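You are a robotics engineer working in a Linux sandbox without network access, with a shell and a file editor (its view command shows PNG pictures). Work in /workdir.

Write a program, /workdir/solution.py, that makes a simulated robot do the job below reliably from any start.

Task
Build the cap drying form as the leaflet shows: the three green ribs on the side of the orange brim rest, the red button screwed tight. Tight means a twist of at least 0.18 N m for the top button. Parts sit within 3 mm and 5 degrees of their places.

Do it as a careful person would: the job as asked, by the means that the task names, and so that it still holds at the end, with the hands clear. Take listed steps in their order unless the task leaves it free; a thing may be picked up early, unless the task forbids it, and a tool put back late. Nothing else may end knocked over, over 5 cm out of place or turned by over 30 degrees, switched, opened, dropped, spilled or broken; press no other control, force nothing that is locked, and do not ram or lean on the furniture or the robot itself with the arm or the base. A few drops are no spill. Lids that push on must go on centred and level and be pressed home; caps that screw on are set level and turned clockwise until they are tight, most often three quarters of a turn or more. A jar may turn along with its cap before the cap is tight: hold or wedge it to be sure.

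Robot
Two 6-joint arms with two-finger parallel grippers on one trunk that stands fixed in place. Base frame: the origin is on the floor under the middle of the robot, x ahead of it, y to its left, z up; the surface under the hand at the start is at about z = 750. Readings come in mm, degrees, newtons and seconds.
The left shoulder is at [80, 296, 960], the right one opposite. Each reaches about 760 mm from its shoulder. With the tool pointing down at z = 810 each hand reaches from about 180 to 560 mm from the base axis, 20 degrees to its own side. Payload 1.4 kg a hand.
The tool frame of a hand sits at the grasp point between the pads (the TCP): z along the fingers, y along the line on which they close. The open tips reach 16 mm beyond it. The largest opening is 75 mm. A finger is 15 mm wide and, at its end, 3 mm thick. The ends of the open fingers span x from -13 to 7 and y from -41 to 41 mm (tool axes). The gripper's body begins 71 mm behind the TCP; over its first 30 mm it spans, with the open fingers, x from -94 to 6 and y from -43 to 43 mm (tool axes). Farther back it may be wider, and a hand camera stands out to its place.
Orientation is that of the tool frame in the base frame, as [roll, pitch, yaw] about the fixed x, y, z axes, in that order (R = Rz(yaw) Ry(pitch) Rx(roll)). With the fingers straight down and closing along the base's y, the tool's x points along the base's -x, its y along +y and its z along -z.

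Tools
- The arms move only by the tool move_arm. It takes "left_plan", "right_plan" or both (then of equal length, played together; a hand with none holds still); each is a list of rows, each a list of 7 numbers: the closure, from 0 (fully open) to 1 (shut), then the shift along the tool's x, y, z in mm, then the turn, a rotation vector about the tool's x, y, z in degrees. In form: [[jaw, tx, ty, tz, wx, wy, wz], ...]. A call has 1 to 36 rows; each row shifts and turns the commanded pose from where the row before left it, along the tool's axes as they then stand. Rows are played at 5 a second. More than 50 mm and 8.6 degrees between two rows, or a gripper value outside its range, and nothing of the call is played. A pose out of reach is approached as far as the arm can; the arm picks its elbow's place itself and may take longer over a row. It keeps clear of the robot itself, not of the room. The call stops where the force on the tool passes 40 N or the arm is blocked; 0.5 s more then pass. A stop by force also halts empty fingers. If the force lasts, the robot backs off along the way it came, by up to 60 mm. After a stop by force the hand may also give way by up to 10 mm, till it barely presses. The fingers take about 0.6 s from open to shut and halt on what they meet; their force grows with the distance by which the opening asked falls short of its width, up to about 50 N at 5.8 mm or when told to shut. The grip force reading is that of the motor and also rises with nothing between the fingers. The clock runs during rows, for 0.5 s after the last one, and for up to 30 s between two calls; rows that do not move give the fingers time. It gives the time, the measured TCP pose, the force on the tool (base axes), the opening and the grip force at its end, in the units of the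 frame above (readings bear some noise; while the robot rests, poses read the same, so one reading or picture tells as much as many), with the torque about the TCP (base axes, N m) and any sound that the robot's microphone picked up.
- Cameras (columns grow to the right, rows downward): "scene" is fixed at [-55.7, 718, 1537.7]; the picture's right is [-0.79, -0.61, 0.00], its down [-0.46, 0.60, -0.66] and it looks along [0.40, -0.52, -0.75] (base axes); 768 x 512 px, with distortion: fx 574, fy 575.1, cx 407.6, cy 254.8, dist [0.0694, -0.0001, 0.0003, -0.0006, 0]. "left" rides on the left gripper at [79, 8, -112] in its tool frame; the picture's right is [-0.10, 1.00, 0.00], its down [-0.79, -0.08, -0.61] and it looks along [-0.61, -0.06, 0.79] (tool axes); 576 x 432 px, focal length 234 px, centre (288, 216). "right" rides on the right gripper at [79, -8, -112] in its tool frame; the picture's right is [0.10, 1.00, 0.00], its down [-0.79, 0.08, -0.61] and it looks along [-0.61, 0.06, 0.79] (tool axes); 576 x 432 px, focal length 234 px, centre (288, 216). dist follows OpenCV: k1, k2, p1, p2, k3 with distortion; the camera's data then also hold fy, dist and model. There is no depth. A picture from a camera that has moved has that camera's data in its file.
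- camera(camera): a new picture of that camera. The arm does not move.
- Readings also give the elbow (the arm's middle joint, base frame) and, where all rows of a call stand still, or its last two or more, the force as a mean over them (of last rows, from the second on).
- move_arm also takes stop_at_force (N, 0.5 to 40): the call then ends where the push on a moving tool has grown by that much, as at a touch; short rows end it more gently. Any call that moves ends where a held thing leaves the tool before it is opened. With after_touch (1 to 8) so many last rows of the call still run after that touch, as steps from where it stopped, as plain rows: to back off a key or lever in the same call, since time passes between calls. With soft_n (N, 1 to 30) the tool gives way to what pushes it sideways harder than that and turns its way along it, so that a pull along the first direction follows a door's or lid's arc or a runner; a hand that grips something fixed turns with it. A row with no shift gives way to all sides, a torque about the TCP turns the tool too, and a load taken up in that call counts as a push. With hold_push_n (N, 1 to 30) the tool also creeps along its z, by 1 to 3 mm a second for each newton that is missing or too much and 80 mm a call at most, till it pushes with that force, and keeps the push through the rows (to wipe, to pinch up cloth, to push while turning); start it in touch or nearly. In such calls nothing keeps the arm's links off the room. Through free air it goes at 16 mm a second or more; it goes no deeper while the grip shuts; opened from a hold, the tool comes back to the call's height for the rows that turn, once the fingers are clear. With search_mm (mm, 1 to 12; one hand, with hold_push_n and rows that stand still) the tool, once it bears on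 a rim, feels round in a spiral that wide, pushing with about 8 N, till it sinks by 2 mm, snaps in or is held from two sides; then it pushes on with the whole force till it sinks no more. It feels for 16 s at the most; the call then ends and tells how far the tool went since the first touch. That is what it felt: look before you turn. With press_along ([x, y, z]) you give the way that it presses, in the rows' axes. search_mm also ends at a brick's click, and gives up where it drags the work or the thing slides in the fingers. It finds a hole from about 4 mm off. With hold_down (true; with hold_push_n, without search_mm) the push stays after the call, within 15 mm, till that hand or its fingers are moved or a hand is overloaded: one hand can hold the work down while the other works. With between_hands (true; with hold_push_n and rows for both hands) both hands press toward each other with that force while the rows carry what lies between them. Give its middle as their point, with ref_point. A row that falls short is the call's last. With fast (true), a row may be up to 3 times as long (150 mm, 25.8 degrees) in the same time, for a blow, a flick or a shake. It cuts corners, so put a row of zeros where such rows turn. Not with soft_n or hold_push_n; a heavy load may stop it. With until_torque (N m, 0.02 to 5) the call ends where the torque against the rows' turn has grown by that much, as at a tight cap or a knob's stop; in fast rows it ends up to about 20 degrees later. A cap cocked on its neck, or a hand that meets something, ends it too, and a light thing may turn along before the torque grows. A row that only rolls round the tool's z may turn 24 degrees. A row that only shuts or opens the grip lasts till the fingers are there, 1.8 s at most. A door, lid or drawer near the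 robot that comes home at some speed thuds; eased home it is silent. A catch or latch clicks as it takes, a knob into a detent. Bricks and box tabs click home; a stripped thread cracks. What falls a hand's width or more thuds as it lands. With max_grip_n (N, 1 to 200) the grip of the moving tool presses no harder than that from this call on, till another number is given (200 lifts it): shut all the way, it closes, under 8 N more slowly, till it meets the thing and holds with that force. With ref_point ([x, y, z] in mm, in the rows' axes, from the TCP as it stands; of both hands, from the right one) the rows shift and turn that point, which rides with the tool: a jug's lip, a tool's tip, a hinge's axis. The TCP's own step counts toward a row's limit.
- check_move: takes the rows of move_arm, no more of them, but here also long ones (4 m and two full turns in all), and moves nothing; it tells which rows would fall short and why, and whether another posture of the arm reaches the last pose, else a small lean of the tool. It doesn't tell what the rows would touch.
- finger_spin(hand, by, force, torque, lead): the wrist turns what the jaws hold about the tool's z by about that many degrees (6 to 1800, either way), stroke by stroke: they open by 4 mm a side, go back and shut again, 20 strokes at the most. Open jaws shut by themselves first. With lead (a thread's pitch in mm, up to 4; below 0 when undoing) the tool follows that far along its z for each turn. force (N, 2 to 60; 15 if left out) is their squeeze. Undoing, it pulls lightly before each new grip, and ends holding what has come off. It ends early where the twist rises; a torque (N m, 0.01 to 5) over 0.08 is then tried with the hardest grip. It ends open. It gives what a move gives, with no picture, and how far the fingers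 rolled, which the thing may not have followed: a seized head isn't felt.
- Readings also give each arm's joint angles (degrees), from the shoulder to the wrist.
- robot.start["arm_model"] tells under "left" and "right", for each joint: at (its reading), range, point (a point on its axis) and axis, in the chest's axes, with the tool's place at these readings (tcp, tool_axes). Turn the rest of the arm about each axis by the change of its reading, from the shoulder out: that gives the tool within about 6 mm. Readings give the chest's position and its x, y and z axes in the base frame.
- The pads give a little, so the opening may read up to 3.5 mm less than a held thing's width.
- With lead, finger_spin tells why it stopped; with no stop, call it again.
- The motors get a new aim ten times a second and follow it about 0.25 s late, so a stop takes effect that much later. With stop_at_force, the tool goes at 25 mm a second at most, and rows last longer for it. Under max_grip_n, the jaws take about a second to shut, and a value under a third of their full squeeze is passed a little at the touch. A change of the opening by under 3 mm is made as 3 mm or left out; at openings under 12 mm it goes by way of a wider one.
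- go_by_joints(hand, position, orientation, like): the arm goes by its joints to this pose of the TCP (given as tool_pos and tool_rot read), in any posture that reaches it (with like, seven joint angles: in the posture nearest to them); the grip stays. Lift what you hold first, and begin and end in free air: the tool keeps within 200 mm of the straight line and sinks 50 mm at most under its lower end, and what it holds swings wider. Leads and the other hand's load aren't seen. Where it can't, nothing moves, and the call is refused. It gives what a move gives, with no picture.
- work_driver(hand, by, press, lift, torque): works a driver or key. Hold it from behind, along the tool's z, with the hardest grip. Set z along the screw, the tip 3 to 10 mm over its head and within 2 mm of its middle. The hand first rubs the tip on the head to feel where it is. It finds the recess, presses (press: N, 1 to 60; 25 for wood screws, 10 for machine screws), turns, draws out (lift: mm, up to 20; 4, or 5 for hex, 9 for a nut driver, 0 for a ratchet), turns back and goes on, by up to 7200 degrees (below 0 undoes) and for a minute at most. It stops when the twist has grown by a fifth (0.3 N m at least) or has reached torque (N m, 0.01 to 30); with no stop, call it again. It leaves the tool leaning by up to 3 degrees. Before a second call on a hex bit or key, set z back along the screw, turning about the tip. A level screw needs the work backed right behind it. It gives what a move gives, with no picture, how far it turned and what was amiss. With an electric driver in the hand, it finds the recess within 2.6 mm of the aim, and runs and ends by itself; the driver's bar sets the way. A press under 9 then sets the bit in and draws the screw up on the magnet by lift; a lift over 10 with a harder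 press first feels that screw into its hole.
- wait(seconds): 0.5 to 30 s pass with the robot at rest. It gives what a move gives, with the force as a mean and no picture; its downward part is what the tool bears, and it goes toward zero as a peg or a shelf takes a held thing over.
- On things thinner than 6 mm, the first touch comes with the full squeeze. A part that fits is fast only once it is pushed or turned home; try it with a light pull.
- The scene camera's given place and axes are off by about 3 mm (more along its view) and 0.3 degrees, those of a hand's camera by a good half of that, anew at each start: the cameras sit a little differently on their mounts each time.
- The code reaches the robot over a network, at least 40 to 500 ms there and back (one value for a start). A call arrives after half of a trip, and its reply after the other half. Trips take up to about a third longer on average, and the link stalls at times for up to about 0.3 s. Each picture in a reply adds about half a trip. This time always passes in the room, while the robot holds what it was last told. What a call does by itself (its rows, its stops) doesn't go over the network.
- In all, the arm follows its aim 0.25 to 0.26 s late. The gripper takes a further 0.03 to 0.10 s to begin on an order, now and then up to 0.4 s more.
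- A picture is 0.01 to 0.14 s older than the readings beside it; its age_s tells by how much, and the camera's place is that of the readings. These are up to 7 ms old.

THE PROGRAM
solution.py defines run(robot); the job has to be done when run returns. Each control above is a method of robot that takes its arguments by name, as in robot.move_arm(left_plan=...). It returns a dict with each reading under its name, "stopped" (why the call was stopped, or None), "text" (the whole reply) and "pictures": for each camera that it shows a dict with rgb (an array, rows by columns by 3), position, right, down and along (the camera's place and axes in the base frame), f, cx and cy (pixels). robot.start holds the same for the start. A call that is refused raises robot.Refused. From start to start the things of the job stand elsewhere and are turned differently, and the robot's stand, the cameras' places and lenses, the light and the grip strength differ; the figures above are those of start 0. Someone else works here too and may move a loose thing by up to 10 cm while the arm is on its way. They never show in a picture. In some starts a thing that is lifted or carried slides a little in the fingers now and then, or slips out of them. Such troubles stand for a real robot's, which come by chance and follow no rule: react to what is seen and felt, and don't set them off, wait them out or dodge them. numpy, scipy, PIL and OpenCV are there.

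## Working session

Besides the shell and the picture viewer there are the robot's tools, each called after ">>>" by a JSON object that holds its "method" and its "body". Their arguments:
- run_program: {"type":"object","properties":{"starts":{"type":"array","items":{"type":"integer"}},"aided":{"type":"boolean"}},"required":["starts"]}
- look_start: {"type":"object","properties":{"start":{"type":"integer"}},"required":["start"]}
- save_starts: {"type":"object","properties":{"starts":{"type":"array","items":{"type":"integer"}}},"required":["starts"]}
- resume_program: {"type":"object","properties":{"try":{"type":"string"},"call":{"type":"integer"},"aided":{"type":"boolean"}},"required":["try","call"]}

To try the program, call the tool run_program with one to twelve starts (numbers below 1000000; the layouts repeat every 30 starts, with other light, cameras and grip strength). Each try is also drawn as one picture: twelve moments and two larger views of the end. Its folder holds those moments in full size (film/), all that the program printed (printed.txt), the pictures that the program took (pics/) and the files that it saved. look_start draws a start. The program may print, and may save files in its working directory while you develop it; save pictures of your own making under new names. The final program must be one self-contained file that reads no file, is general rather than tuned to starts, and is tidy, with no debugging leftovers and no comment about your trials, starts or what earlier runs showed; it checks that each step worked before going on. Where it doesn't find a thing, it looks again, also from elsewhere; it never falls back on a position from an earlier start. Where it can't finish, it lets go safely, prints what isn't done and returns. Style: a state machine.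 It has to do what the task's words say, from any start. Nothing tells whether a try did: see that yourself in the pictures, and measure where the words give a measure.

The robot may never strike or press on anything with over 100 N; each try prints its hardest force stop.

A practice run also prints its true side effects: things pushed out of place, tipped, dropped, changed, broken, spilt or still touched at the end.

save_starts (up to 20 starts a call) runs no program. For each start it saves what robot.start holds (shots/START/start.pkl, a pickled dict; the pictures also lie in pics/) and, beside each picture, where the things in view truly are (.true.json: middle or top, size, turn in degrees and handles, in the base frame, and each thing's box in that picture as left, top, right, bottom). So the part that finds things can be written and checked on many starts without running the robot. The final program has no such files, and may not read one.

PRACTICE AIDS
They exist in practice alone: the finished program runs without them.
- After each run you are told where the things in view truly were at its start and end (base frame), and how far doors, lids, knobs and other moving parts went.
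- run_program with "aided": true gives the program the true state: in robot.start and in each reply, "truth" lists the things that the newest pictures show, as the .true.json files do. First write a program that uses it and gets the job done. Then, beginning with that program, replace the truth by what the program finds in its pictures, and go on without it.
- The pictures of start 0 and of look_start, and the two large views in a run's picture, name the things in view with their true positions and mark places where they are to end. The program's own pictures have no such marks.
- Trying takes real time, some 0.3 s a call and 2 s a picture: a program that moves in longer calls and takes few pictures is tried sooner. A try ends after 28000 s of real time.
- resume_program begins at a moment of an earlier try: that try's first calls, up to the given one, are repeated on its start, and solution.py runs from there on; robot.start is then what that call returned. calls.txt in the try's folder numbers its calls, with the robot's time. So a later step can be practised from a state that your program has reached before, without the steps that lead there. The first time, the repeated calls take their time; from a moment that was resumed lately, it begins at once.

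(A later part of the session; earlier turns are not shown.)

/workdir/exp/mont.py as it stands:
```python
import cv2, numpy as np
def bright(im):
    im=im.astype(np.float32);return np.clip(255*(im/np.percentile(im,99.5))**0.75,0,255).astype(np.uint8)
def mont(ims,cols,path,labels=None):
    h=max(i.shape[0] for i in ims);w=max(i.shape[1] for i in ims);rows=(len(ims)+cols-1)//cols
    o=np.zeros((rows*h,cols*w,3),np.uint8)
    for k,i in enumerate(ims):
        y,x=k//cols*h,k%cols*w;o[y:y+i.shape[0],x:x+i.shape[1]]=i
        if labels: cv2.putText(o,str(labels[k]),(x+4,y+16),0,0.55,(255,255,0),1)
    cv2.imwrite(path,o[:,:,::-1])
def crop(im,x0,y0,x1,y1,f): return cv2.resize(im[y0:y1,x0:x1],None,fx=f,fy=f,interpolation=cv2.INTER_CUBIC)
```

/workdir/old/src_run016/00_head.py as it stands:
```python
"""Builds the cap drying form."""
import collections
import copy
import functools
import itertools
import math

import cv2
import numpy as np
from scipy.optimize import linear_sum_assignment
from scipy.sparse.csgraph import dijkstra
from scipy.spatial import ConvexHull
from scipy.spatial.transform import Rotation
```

```bash
cd /workdir && cat src/00_head.py src/10_math.py src/22_parts.py src/25_robot_body.py; cat exp/t10.py
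```

```text
"""Builds the cap drying form."""
import collections
import contextlib
import copy
import functools
import itertools
import math

import cv2
import numpy as np
from scipy.optimize import linear_sum_assignment
from scipy.sparse.csgraph import dijkstra
from scipy.spatial import ConvexHull
from scipy.spatial.transform import Rotation

# ---------------------------------------------------------------- frames and kinematics

SIDE = {'left': 1, 'right': -1}
OTHER = {'left': 'right', 'right': 'left'}
JOINT_LO = np.array([-148., -88, 24, -88, 2, -118])
JOINT_HI = np.array([173., 118, 175, 88, 178, 118])
FLIP = np.diag([-1., 1, -1, 1])
FOREARM, FOREARM_BEND = np.hypot(245, 60), np.degrees(np.arctan2(60, 245))


def turn(i, j, deg):
    c, s = math.cos(math.radians(deg)), math.sin(math.radians(deg))
    T = np.eye(4)
    T[i, i], T[i, j], T[j, i], T[j, j] = c, -s, s, c
    return T


def rx(deg):
    return turn(1, 2, deg)


def ry(deg):
    return turn(2, 0, deg)


def rz(deg):
    return turn(0, 1, deg)


def tr(*p):
    T = np.eye(4)
    T[:3, 3] = p[0] if len(p) == 1 else p
    return T


def inv(T):
    out = np.eye(4)
    out[:3, :3] = T[:3, :3].T
    out[:3, 3] = -T[:3, :3].T @ T[:3, 3]
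    return out


def apply(T, points):
    return np.asarray(points, float) @ T[:3, :3].T + T[:3, 3]


def to_vec(T):
    """A pose as shift (mm) and rotation vector (degrees)."""
    return np.r_[T[:3, 3], Rotation.from_matrix(T[:3, :3]).as_rotvec(degrees=True)]


def from_vec(v):
    T = tr(v[:3])
    T[:3, :3] = cv2.Rodrigues(np.radians(np.asarray(v[3:], float)))[0]
    return T


def blend(A, B, share):
    T = A @ from_vec(np.r_[0, 0, 0, to_vec(inv(A) @ B)[3:] * share])
    T[:3, 3] = A[:3, 3] + share * (B[:3, 3] - A[:3, 3])
    return T


def wrap(deg, period=360):
    return (deg + period / 2) % period - period / 2


def heading(v):
    return math.degrees(math.atan2(v[1], v[0]))


def yaw(T):
    return heading(T[:3, 0])


def lean(T):
    return math.degrees(math.acos(min(1.0, T[2, 2])))


def unit(deg):
    return np.array([math.cos(math.radians(deg)), math.sin(math.radians(deg)), 0])


def tool(position, azimuth, tilt):
    """Tool pose with level jaws; the fingers point down, tilted forward towards the azimuth."""
    return tr(position) @ rz(azimuth) @ ry(-tilt) @ FLIP


def arm_base(hand):
    return np.array([60., 300 * SIDE[hand], 960])


def bearing(hand, point):
    return heading(np.asarray(point)[:2] - arm_base(hand)[:2])


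def chain(hand, q):
    """Frames of the six joints (each turns about its JOINT_AXES axis) and of the tool."""
    s = SIDE[hand]
    frames = [tr(arm_base(hand)) @ rz(-s * q[0])]
    for link in (tr(20, 0, 0) @ ry(q[1]), tr(0, 0, 264) @ ry(q[2] - 90), tr(245, 0, 60) @ ry(q[3] - 90),
                 tr(0, 0, -74) @ rx(s * (q[4] - 90)), rz(s * q[5]), tr(-44, 0, -166.3) @ FLIP):
        frames.append(frames[-1] @ link)
    return frames


def joint_axes(hand, frames):
    s = SIDE[hand]
    return np.array([sign * F[:3, k] for F, k, sign in zip(frames, (2, 1, 1, 1, 0, 2), (-s, 1, 1, 1, s, s))])


def jacobian(hand, frames):
    """The tool's shift (mm) and turn (degrees), in base axes, for a degree of each joint."""
    axes = joint_axes(hand, frames)
    return np.c_[np.cross(np.radians(axes), [frames[6][:3, 3] - F[:3, 3] for F in frames[:6]]), axes].T


def fk(hand, q):
    return chain(hand, q)[-1]


def ik(hand, T):
    """Joint angles (elbow up) for a tool pose, or None if the pose lies beyond the arm's length."""
    s = SIDE[hand]
    wrist = T[:3, 3] - 166.3 * T[:3, 2] - 44 * T[:3, 0] - arm_base(hand)
    azimuth = heading(wrist)
    M = rz(-azimuth) @ T @ FLIP
    pitch = math.atan2(M[0, 2], M[2, 2])
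    r = math.hypot(wrist[0], wrist[1]) - 20 + 74 * math.sin(pitch)
    z = wrist[2] + 74 * math.cos(pitch)
    c = (r * r + z * z - 264 ** 2 - FOREARM ** 2) / (2 * 264 * FOREARM)
    if abs(c) > 1:
        return None
    bend = math.acos(c)
    shoulder = math.degrees(math.atan2(r, z) - math.atan2(FOREARM * math.sin(bend), 264 + FOREARM * c))
    elbow = math.degrees(bend) + FOREARM_BEND
    swing = math.degrees(math.asin(np.clip(-M[1, 2], -1, 1)))
    return np.array([-s * azimuth, shoulder, elbow, math.degrees(pitch) - shoulder - elbow + 180,
                     90 + s * swing, s * math.degrees(math.atan2(M[1, 0], M[1, 1]))])


def joint_margin(q):
    return -99.0 if q is None else float(min((q - JOINT_LO).min(), (JOINT_HI - q).min()))


def read_pose(reply, hand):
    T = tr(reply[hand + '_tool_pos'])
    T[:3, :3] = Rotation.from_euler('xyz', reply[hand + '_tool_rot'], degrees=True).as_matrix()
    return T


def read_joints(reply, hand):
    """The joint readings, made finer with the help of the tool's pose."""
    q = np.array(reply[hand + '_joint angles'])[[0, 1, 3, 4, 5, 6]]
    frames, T = chain(hand, q), read_pose(reply, hand)
    weight = 1 / np.array([0.07, 0.07, 0.07, 0.04, 0.04, 0.04])
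    J = jacobian(hand, frames) * weight[:, None]
    miss = np.r_[T[:3, 3] - frames[6][:3, 3], to_vec(T @ inv(frames[6]))[3:]] * weight
    return q + np.linalg.solve(J.T @ J + np.eye(6) / 0.035 ** 2, J.T @ miss)


# ---------------------------------------------------------------- the kit

# Lowest tone, highest tone and softness of each paint, relative to the table's colour; and how far (pixels)
# its outline seems to lie outside the true one.
PAINT_TABLE = {
    'wood': ([-0.8, 0.07, -0.52], [0.25, 0.25, -0.22], [0.25, 0.05, 0.06], -0.18),
    'slate': ([-1.3, -0.17, -0.09], [-0.42, -0.04, 0.06], [0.1, 0.04, 0.05], -0.18),
    'metal': ([-9, -9, -9], [9, 9, 9], [1, 1, 1], -0.18),
    'black': ([-3, -0.12, -0.2], [-0.9, 0.1, 0.05], [0.15, 0.08, 0.1], -0.18),
    'orange': ([-1.3, 0.4, -1.5], [0.2, 0.85, -0.5], [0.3, 0.07, 0.1], -0.18),
    'blue': ([-1.5, -0.7, 0.2], [0.1, -0.15, 0.7], [0.3, 0.08, 0.06], -0.18),
    'white': ([0.18, -0.07, -0.17], [1.5, 0.04, -0.03], [0.07, 0.04, 0.04], 0.0),
    'green': ([-1.7, -0.8, -0.8], [0.0, -0.22, -0.25], [0.3, 0.06, 0.08], -0.18),
    'yellow': ([-1.5, 0.0, -1.9], [0.2, 0.24, -0.72], [0.3, 0.06, 0.1], 0.0),
    'red': ([-1.5, 0.7, -0.35], [0.1, 1.5, 0.1], [0.3, 0.12, 0.08], -0.18)}
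PAINTS = list(PAINT_TABLE)
PAINT_RANGE = np.array([entry[:3] for entry in PAINT_TABLE.values()])
PAINT_BIAS = np.array([entry[3] for entry in PAINT_TABLE.values()])

TABLE_Z, BOARD_Z = 750.0, 758.0
SHOULDER, STUD_TOP = 209.2, 227.2
PLATE_THICKNESS, TAB_LENGTH, TAB_MIDDLE = 12.0, 11.5, 66.0
UPRIGHT = rx(90)

# Height of each stacked part's underside over the table.
SEAT_HEIGHT = {'sleeve': 16.0, 'brim': 66.0, 'collar': 88.0, 'plate': 104.0, 'disc': SHOULDER,
               'button': SHOULDER + 10}
RIBS = ['green 1', 'green 2', 'green 3', 'yellow 1', 'yellow 2', 'yellow 3', 'yellow 4', 'yellow 5']
HOLDERS = [tr((-50 if k < 4 else 50) - 52.5, 45 * (k % 4) - 142.5, 21) for k in range(8)]


def eased(side, corner):
    a, b = side / 2, side / 2 - corner
    return np.array([[a, -b], [a, b], [b, a], [-b, a], [-a, b], [-a, -b], [-b, -a], [b, -a]])


def foot_shape():
    shape = Shape().lathe([(75, 1.8), (75, 12.7), (72, 16)], 'slate', n=96, creases=False, step=5)
    shape.prism(eased(12, 0.2), 16, SHOULDER, 'metal', use=[1], creases=False)
    shape.lathe([(3.8, SHOULDER), (3.8, STUD_TOP - 2), (2.8, STUD_TOP)], 'metal', n=24, use=[2], creases=False)
    shape.solid(rod(73, 0, 15.5, 24)).solid(box(-5.7, 5.7, -5.7, 5.7, 16, SHOULDER))
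    return shape.solid(rod(3.5, SHOULDER, STUD_TOP - 0.5, 8))


def ring_shape(radius, height, bore, paint):
    shape = Shape().lathe([(radius, 0), (radius, height)], paint, creases=False).solid(rod(radius, 0, height))
    return shape.lathe([(bore, 0), (bore, height)], paint, n=20, hole=True, sides=False, creases=False)


def button_shape():
    return Shape().lathe([(13.8, 0), (13.8, 14.3), (9.1, 17.5)], 'red', creases=False).solid(rod(13.3, 0, 15.5))


def hub_shape():
    shape = Shape().prism(square(12.3), 0, 36, 'white', hole=True, sides=False, use=[1])
    shape.prism(eased(29.2, 0.8), PLATE_THICKNESS, 36, 'white', use=[1], creases=False)
    return shape.solid(box(-14.3, 14.3, -14.3, 14.3, PLATE_THICKNESS, 36))


def post_shape():
    return Shape().prism(square(12), 16, SHOULDER, 'metal', use=[1]).solid(box(-5.7, 5.7, -5.7, 5.7, 16, SHOULDER))


def plate_shape():
    shape = Shape().lathe([(89, 0), (89, PLATE_THICKNESS)], 'white', n=120, step=5, creases=False)
    for k in range(8):
        shape.prism(rectangle(50.2, 81.8, -3.12, 3.12), 0, PLATE_THICKNESS, 'white', place=rz(45 * k), hole=True,
                    sides=False, use=[1])
    return shape.solid(rod(89, 0, PLATE_THICKNESS, 32)).include(hub_shape(), np.eye(4))


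def brim_shape():
    blade = np.array([[14, -13.7], [125.1, -55.9], [138.4, -55.9], [138.4, 55.9], [125.1, 55.9], [14, 13.7]])
    across = np.linspace(1, -1, 13)
    lip, on_edge = np.vstack([[[-55.9, 0], [55.9, 0]], np.c_[55.9 * across, 32.3 - 16.4 * across ** 2]]), rz(90) @ UPRIGHT
    shape = Shape().prism(eased(29.4, 0.8), 0, 21.6, 'orange', creases=False)
    shape.prism(square(12.3), 0, 21.6, 'orange', hole=True, sides=False, use=[1])
    shape.prism(blade, 0, 3.7, 'orange', creases=False, step=4)
    shape.prism(lip, 132.7, 138.4, 'orange', place=on_edge, creases=False, step=4)
    shape.solid(box(-14.7, 14.7, -14.7, 14.7, 0, 21.6)).solid(slab(blade, 0, 3.7))
    return shape.solid(apply(on_edge, slab(lip, 132.7, 138.4)))


def rib_shape(paint, fullness):
    rays = circle(1, 60)[:16].clip(0)
    arc = rays / (rays ** fullness).sum(1)[:, None] ** (1 / fullness) * [69.6, 92.5] + [17.4, 0]
    profile = np.vstack([arc, [[17.4, 65.9], [39.9, 0]]])
    tab = rectangle(TAB_MIDDLE - 15, TAB_MIDDLE + 15, -TAB_LENGTH, 0)
    shape = Shape().prism(profile, -2.95, 2.95, paint, place=UPRIGHT, creases=False)
    shape.prism(tab, -2.8, 2.8, paint, place=UPRIGHT, creases=False)
    return shape.solid(apply(UPRIGHT, slab(profile, -2.95, 2.95))).solid(apply(UPRIGHT, slab(tab + [0, 0.5], -2.7, 2.7)))


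def board_shape():
    outline = rectangle(-99.7, 99.7, -162.3, 162.3)
    shape = Shape().prism(outline, 0, 8, 'wood', creases=False, step=8).solid(slab(outline, 0, 8))
    for holder in HOLDERS:
        shape.solid(apply(holder, box(TAB_MIDDLE - 29, TAB_MIDDLE + 27, -8, 8, -13, 0)))
    return shape


SHAPES = {'foot': foot_shape(), 'sleeve': ring_shape(13.9, 49.5, 9.6, 'black'), 'brim': brim_shape(),
          'collar': ring_shape(16, 15.5, 9.4, 'blue'), 'plate': plate_shape(), 'green': rib_shape('green', 2.98),
          'yellow': rib_shape('yellow', 2.19), 'disc': ring_shape(25.9, 9.6, 4.7, 'white'), 'button': button_shape(),
          'board': board_shape()}
SQUARE_PARTS = {'foot': post_shape(), 'plate': hub_shape()}


def kind(name):
    return name.split()[0]


def is_rib(name):
    return kind(name) in ('green', 'yellow')


def shape_of(name):
    return SHAPES[kind(name)]


def finger_solids(side):
    tip = [[7, 0, 16], [-5, 0, 16], [7, 3, 16], [-5, 3, 16], [-44, 0, -35], [-44, 0, -68], [8, 0, -68],
           [-44, 15, -35], [-44, 22, -68], [8, 24, -68], [8, 24, -58]]
    heel = [[x, y, z] for x, z in ((-44, -35), (-44, -68), (-96, -56), (-96, -68)) for y in (0, 15 if z > -40 else 21)]
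    return [Solid(np.array(corners) * [1., side, 1]) for corners in (tip, heel)]


FINGERS = {side: finger_solids(side) for side in (1, -1)}
PALM = [Solid(box(-96, 8, -46, 46, -90, -61)), Solid(rod(31, -200, -90, 12) + [-44, 0, 0]),
        Solid(box(-96, -70, -18, 18, -120, -90))]
CAMERA = [Solid(apply(tr(88, 0, -124) @ ry(-37.6), box(-15, 15, -15, 15, -15, 15))),
          Solid(box(-16, 85, -6, 6, -132, -118))]
LINKS = [(1, Solid(box(-32, 32, -36, 36, -30, 290))),
         (2, Solid(np.vstack([box(-40, 50, -40, 40, -30, 90), box(200, 280, -32, 32, 25, 95)]))),
         (3, Solid(box(-35, 85, -32, 32, -105, 25)))]
SHELF = Solid(box(-200, 150, -400, 400, 0, 875))
BASE_RADIUS, BASE_HEIGHT = 68.0, 110.0


def hand_solids(hand, width):
    """(place in the tool's frame, solid) of the fingers, the palm and the camera."""
    return ([(tr(0, side * width / 2, 0), solid) for side in FINGERS for solid in FINGERS[side]]
            + [(np.eye(4), solid) for solid in PALM] + [(tr(0, 8 * SIDE[hand], 0), solid) for solid in CAMERA])

exec(open('/workdir/exp/ld.py').read())
# how far each loose part is from being pickable, in every layout
for k in range(30):
    start=pickle.load(open(f'/workdir/shots/{k}/start.pkl','rb'));w=World(start);TP=truth_poses(all_truth(k))
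    for n,T in TP.items():
        if n=='rib board': n='board'
        if n in THINGS: w.put(n,T,np.zeros(6))
    out=[]
    for n in ['sleeve','brim','collar','plate','disc','button']:
        if n in w.parent:
            g=grips(w,n,collections.Counter())
            if len(g)<3: out.append(f"{n}{w.pose(n)[:3,3].round()} "+','.join(f"{x.hand[0]}{grip_key(n,x.hand,x.grasp)[2]}:{x.cost:.0f}" for x in g))
            w.forget(n)
        else: out.append(n+'?')
    if out: print(k,' | '.join(out))
```

```bash
cd /workdir && cat exp/smoke.py; cat exp/tail.py; cat exp/ld.py
```

```text
# kinematic dry run of solution.py (dev build) with ideal eyes
import sys,os,json,pickle,time
src=open('/workdir/solution.py').read()
exec(compile(src.replace("open('log.txt', 'w')","None").replace("open('moves.pkl', 'wb')","open('/dev/null','wb')"),'solution.py','exec'))
exec(open('/workdir/exp/dev.py').read())
np.set_printoptions(formatter={'float':lambda x:'%.1f'%x},linewidth=300)
def all_truth(s):
    out=[]
    for c in ('scene','left','right'):
        for t in json.load(open(f'/workdir/shots/{s}/pics/000_{c}.true.json'))['things']:
            if not any(u['name']==t['name'] and np.linalg.norm(np.subtract(u['centre'],t['centre']))<3 for u in out): out.append(t)
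    return out
def who():
    f,o=sys._getframe(),[]
    while f: o.append(f.f_code.co_name);f=f.f_back
    return '<'.join(n for n in o if n in STATES+['slide','press','hover'])
def who2():
    f=sys._getframe()
    while f and f.f_code.co_name not in STATES: f=f.f_back
    return f.f_code.co_name
class Fake:
    class Refused(Exception): pass
    def __init__(s,k):
        s.start=pickle.load(open(f'/workdir/shots/{k}/start.pkl','rb'));s.q={h:read_joints(s.start,h) for h in SIDE};s.T={h:fk(h,s.q[h]) for h in SIDE};s.w={h:75. for h in SIDE};s.t=0;s.tw=0
    def reply(s):
        r=dict(clock=s.t,stopped=None,text='')
        for h in SIDE:
            T=fk(h,s.q[h]);r.update({h+'_tool_pos':T[:3,3].tolist(),h+'_tool_rot':Rotation.from_matrix(T[:3,:3]).as_euler('xyz',degrees=True).tolist(),h+'_joint angles':np.insert(s.q[h],2,0).tolist(),h+'_force':[0.,0,0],h+'_torque':[0.,0,0],h+'_gripper_width':s.w[h],h+'_finger_force':0.})
        return r
    def go(s,h):
        a=ik(h,s.T[h]);assert joint_margin(a)>-.5,('reach',a);s.q[h]=a
    def move_arm(s,left_plan=None,right_plan=None,**o):
        for h,p in(('left',left_plan),('right',right_plan)):
            for row in p or []:
                assert np.linalg.norm(row[1:4])<=50 and np.linalg.norm(row[4:])<=8.6 and 0<=row[0]<=1,row
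                s.T[h]=s.T[h]@from_vec(np.array(row[1:]))
                if not(who2()=='start_thread' and 'slide' in who()): s.go(h)
                s.w[h]=75*(1-row[0]) if row[0]<1 else GRIP_WIDTH[kind(J.move.name)]-.5;s.t+=.2
        s.t+=.8;r=s.reply()
        if J.move and J.move.name=='button' and J.strokes and J.offset()[2]<.3: r['left_torque']=r['right_torque']=[0,0,.5]
        return r
    def go_by_joints(s,hand,position,orientation):
        s.T[hand]=tr(position);s.T[hand][:3,:3]=Rotation.from_euler('xyz',orientation,degrees=True).as_matrix();s.go(hand);return s.reply()
    def camera(s,camera): s.t+=.4;return dict(pictures={camera:s.start['pictures'][camera]},text='')
    def wait(s,seconds): s.t+=seconds;return s.reply()
def ideal(s,pic,name,near=False):
    e,G=s.view(pic,name)
    if len(e.index)<MIN_EDGE_POINTS: return None
    t=s.twin();t.foresee(pic,[name]);return Fit(.9,0,len(e.index),s.x.copy(),s.P-t.P)
World.fit=ideal
def isearch(s,pic,name,rests,spread,shape=None):
    w=s.world
    if name not in TP: TP[name]=TP['rib board'] if name=='board' else tr(next(t['centre'] for t in all_truth(K) if NAMES.get(t['name'])==name))@tr(0,0,-6)@rx(25)
    w.put(name,TP[name],np.array(spread)*.3,shape=shape);f=w.fit(pic,name)
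    if f is None or f.count<20: w.forget(name);return None
    w.accept(f);return f
Eyes.search=isearch
Eyes.tell_turn=lambda *a: False
def overlay(*a): pass
def one(k):
    global TP,LOG,K;K=k
    d=f'/tmp/smoke/{k}';os.makedirs(d,exist_ok=True);os.chdir(d);LOG=open('log.txt','w');TP=truth_poses(all_truth(k));print(k,end=': ');run(Fake(k));sys.stdout.flush()
def upd(s,pic,names):
    fits=_update(s,pic,names);log(f"see {pic.name[0]} {who()}",' '.join(f"{n}:{f.count}" if f else n+':-' for n,f in zip(names,fits)),f"doubt {J.misfit(s.world):.2f}" if rel() else '');return fits
Eyes.update=upd
if __name__=='__main__':
    from multiprocessing import Pool
    with Pool(2,maxtasksperchild=1) as p: p.map(one,[int(a) for a in sys.argv[1:]] or range(30),1)

# ======================= development tail
import os, pickle, sys, time, traceback
np.set_printoptions(precision=2, suppress=True, linewidth=200)
cv2.setNumThreads(1)
class Proxy:
    def __init__(s, robot, n=0): s._r, s.n, s.clock, s.start, s.Refused, s.truth = robot, n, 0, robot.start, robot.Refused, None
    def __getattr__(s, k):
        f = getattr(s._r, k)
        def g(**a):
            try: r = f(**a)
            except s.Refused as e: log('REFUSED', k, e); raise
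            s.n += 1; s.clock = r.get('clock', s.clock); s.truth = r.get('truth', s.truth)
            t = r['text']
            if k not in ('camera', 'move_arm') or r.get('stopped') or any(w in t for w in ('sound', 'heard', 'thud', 'click', 'crack', 'reach')) :
                log('  TEXT', k, r.get('stopped'), ' | '.join(l for l in t.split('\n') if not l.startswith(('left_', 'right_', 'chest', 'clock')))[:400])
            return r
        return g
LOG = open('log.txt', 'w'); MOVES = open('moves.pkl', 'wb'); R = None; J = None
def log(*a): print(f'{R.n:4d} {R.clock:5.0f}', *a, file=LOG, flush=True)
def rel():
    m, w = J.move, J.world
    if not m or m.parent not in w.parent or m.name not in w.parent or np.abs(J.offset()[:2]).max() > 30: return ''
    return f" rel{J.offset()}"
def who():
    f, out = sys._getframe(2), []
    while f and len(out) < 2:
        if f.f_code.co_name in ('g', 'run'): break
        if f.f_code.co_name not in ('guide', 'send', 'follow', 'travel_to', 'look', 'relax', '<lambda>'): out.append(f.f_code.co_name)
        f = f.f_back
    return '<'.join(out)
_send = Arm.send
def send(s, aims, **o):
    a0, q0, aims = s.aim.copy(), s.joints.copy(), list(aims)
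    r = _send(s, aims, **o)
    pickle.dump(dict(n=R.n, hand=s.hand, who=who(), a0=a0, q0=q0, aims=np.array(aims), q=s.joints, stop=r, F=s.reply[s.hand + '_force'], M=s.reply[s.hand + '_torque'], held=[n for n in s.world.parent if s.world.parent[n] == s.hand], w=s.world.width[s.hand]), MOVES); MOVES.flush()
    log(f"{s.hand[0]} {who()} n{len(aims)} tcp{s.pose[:3, 3].round(0)} lag{s.aim - s.joints - s.bias} F{np.array(s.reply[s.hand + '_force'])} w{s.world.width[s.hand]}" + (f' M{s.twist}' if 'tighten' in who() else '') + rel(), r or '')
    return r
Arm.send = send
def overlay(w, pic, names):
    raw = pic.raw; im = np.clip(255 * (raw / np.percentile(raw, 99.5)) ** 0.75, 0, 255).astype(np.uint8); f = 2
    im = cv2.resize(im, None, fx=f, fy=f, interpolation=cv2.INTER_CUBIC); C = w.camera(pic)[0]; oc = w.occluders()
    for n in names:
        if n not in w.parent: continue
        e = w.edges(w.shape[n], w.pose(n), pic, C, oc)
        if len(e.index) == 0: continue
        off, q = pic.measure(e, np.zeros(2), 1.0)
        for p, o, qq in zip(e.pixel, off, q):
            cv2.circle(im, tuple(np.int32(((p + .5) * f - .5) * 8)), 7, (0, 255, 0) if abs(o) < .8 and qq > .2 else (255, 0, 0), -1, cv2.LINE_AA, 3)
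    os.makedirs('ov', exist_ok=True); cv2.imwrite(f'ov/{R.n:04d}.jpg', im[:, :, ::-1], [cv2.IMWRITE_JPEG_QUALITY, 88])
def wdump(w):
    d = {k: v for k, v in vars(w).items() if k != 'shape'}
    d['shape'] = {n: next((k for k, v in SHAPES.items() if v is sh), None) or (sh.rows.astype(np.float32), [x.corners for x in sh.solids]) for n, sh in w.shape.items()}
    return d
_update = Eyes.update
def update(s, pic, names):
    os.makedirs('w', exist_ok=True)
    pickle.dump(dict(world=wdump(s.world), names=list(names), cam=pic.name, raw=cv2.imencode('.png', np.uint8(pic.raw))[1], given=pic.given, focal=pic.focal, centre=pic.centre, dist=pic.dist,
                     table=np.median(np.vstack(s.table_samples[pic.name] + [np.full((1, 3), 90.)]), 0), truth=R.truth), open(f'w/{R.n:04d}.pkl', 'wb'))
    fits = _update(s, pic, names); overlay(s.world, pic, names)
    log(f"see {pic.name[0]} {who()}", ' '.join(f"{n}:{f.score:.2f}/{f.surprise:.1f}/{f.count}" if f else n + ':-' for n, f in zip(names, fits)) + rel(), f"doubt {J.misfit(s.world):.2f}" if rel() else '')
    return fits
Eyes.update = update
_search = Eyes.search
def search(s, pic, name, *a, **k):
    f = _search(s, pic, name, *a, **k)
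    if f: log('  found', name, f'{f.score:.2f}', s.world.pose(name)[:3, 3].round(0), round(yaw(s.world.pose(name)))); overlay(s.world, pic, list(s.world.parent))
    return f
Eyes.search = search
SKIP = ('robot', 'world', 'eyes', 'arms', 'lenses')
def plain(v): return ('Move', tuple(v)) if isinstance(v, Move) else v
def dump(job, state):
    os.makedirs('st', exist_ok=True)
    pickle.dump(dict(world=wdump(job.world), state=state, table=dict(job.eyes.table_samples), votes=job.eyes.votes, job={k: plain(v) for k, v in vars(job).items() if k not in SKIP and k not in STATES},
                     arms={h: {k: v for k, v in vars(a).items() if k not in ('robot', 'world', 'reply')} for h, a in job.arms.items()},
                     lenses={h: {k: v for k, v in vars(p).items() if k != 'raw'} for h, p in job.lenses.items()}, reply={k: v for k, v in job.arms['left'].reply.items() if k != 'pictures'}), open(f'st/{R.n:04d}.pkl', 'wb'))
def wload(d):
    w = World.__new__(World); vars(w).update(d); w.shape = {n: SHAPES.get(k, SHAPES['board']) if isinstance(k, str) else functools.reduce(Shape.solid, k[1], Shape().extend(k[0])) for n, k in d['shape'].items()}; return w
def restore(robot, d):
    job = Job.__new__(Job); job.robot = robot; job.world = wload(d['world']); job.eyes = Eyes(robot, job.world); job.eyes.table_samples.update(d['table']); job.eyes.votes = d.get('votes', {})
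    job.arms = {h: Arm(robot, job.world, h) for h in SIDE}; job.lenses = {}
    for h in SIDE:
        vars(job.arms[h]).update(d['arms'][h]); job.arms[h].reply = d['reply']; p = job.lenses[h] = Picture.__new__(Picture); vars(p).update(d['lenses'][h])
    for k, v in JOB_DEFAULTS().items(): setattr(job, k, v)
    for k, v in d['job'].items(): setattr(job, k, Move(*v[1]) if isinstance(v, tuple) and v[:1] == ('Move',) else v)
    return job
def JOB_DEFAULTS(): return dict(seats={}, inspected=False)
def watch_(job, name):
    f = getattr(job, name)
    def g():
        dump(job, name); m = job.move
        log('=== STATE', name, '' if not m else f"{m.name} {m.hand} tilt{math.degrees(math.acos(-m.grasp[2, 2])):.0f} lift{m.lift:.0f} slot{m.slot} cost{m.cost:.1f}", f'cpu{time.process_time():.0f}')
        if STOP(job, name): raise SystemExit
        try: return f()
        except Trouble as e: log('TROUBLE', e); print(R.n, name + ':', e); raise
    g.__name__ = name; setattr(job, name, g)
STATES = 'begin survey take_post drag plan pick carry align insert lower release verify start_thread screw regrip tighten leave_form finish recover inspect give_up'.split()
RESUME = None; FIRST = None
def STOP(job, name): return False
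def run(robot):
    global R, J
    R = Proxy(robot, int(RESUME[-8:-4]) if RESUME else 0)
    if RESUME: d = pickle.loads(RESUME_DATA); J = restore(R, d)
    else: J = Job(R)
    for n in STATES:
        if hasattr(J, n): watch_(J, n)
    try: J.run(getattr(J, FIRST or (d['state'] if RESUME else 'begin')))
    except SystemExit: print('stopped by dev')
    except Exception as e:
        log(traceback.format_exc()); print('EXC', repr(e)[:200])
    log('END'); print('end at call', R.n, 'clock', R.clock, f'cpu {time.process_time():.0f}')
# loads src + dev tail helpers
import sys,os,json,pickle,time,glob
sys.path.insert(0,'/workdir/exp')
from mont import *
for f in sorted(glob.glob('/workdir/src/*.py')): exec(compile(open(f).read(),f,'exec'))
_t=open('/workdir/exp/tail.py').read()
exec(_t[_t.index('def wdump'):_t.index('_update = ')]);exec(_t[_t.index('def wload'):_t.index('def watch_')])
exec(open('/workdir/exp/dev.py').read())
np.set_printoptions(precision=2,suppress=True,linewidth=200);cv2.setNumThreads(1)
class Dummy: start={}
def job_at(path):
    d=pickle.load(open(path,'rb'));return restore(Dummy,d)
def pic_at(path):
    d=pickle.load(open(path,'rb'));p=Picture.__new__(Picture);p.name=d['cam'];p.raw=np.float32(cv2.imdecode(d['raw'],1));p.size=np.array(p.raw.shape[1::-1])
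    for k in('given','focal','centre','dist'): setattr(p,k,d[k])
    p.balance(d['table']);return wload(d['world']),p,d
def all_truth(s):
    out=[]
    for c in ('scene','left','right'):
        for t in json.load(open(f'/workdir/shots/{s%30}/pics/000_{c}.true.json'))['things']:
            if not any(u['name']==t['name'] and np.linalg.norm(np.subtract(u['centre'],t['centre']))<3 for u in out): out.append(t)
    return out
def moves_of(d):
    out=[]
    with open(d+'/moves.pkl','rb') as f:
        while True:
            try: out.append(pickle.load(f))
            except Exception: return out
def cutout(w,p,n,r=40,f=4,names=None):
    im=draw(w,p,names or [n],f);c=p.project(apply(inv(w.camera(p)[0])@w.pose(n),w.shape[n].points.mean(0)));x,y=np.int32(np.clip(c,r,p.size-r)*f)
    return im[y-r*f:y+r*f,x-r*f:x+r*f]
```

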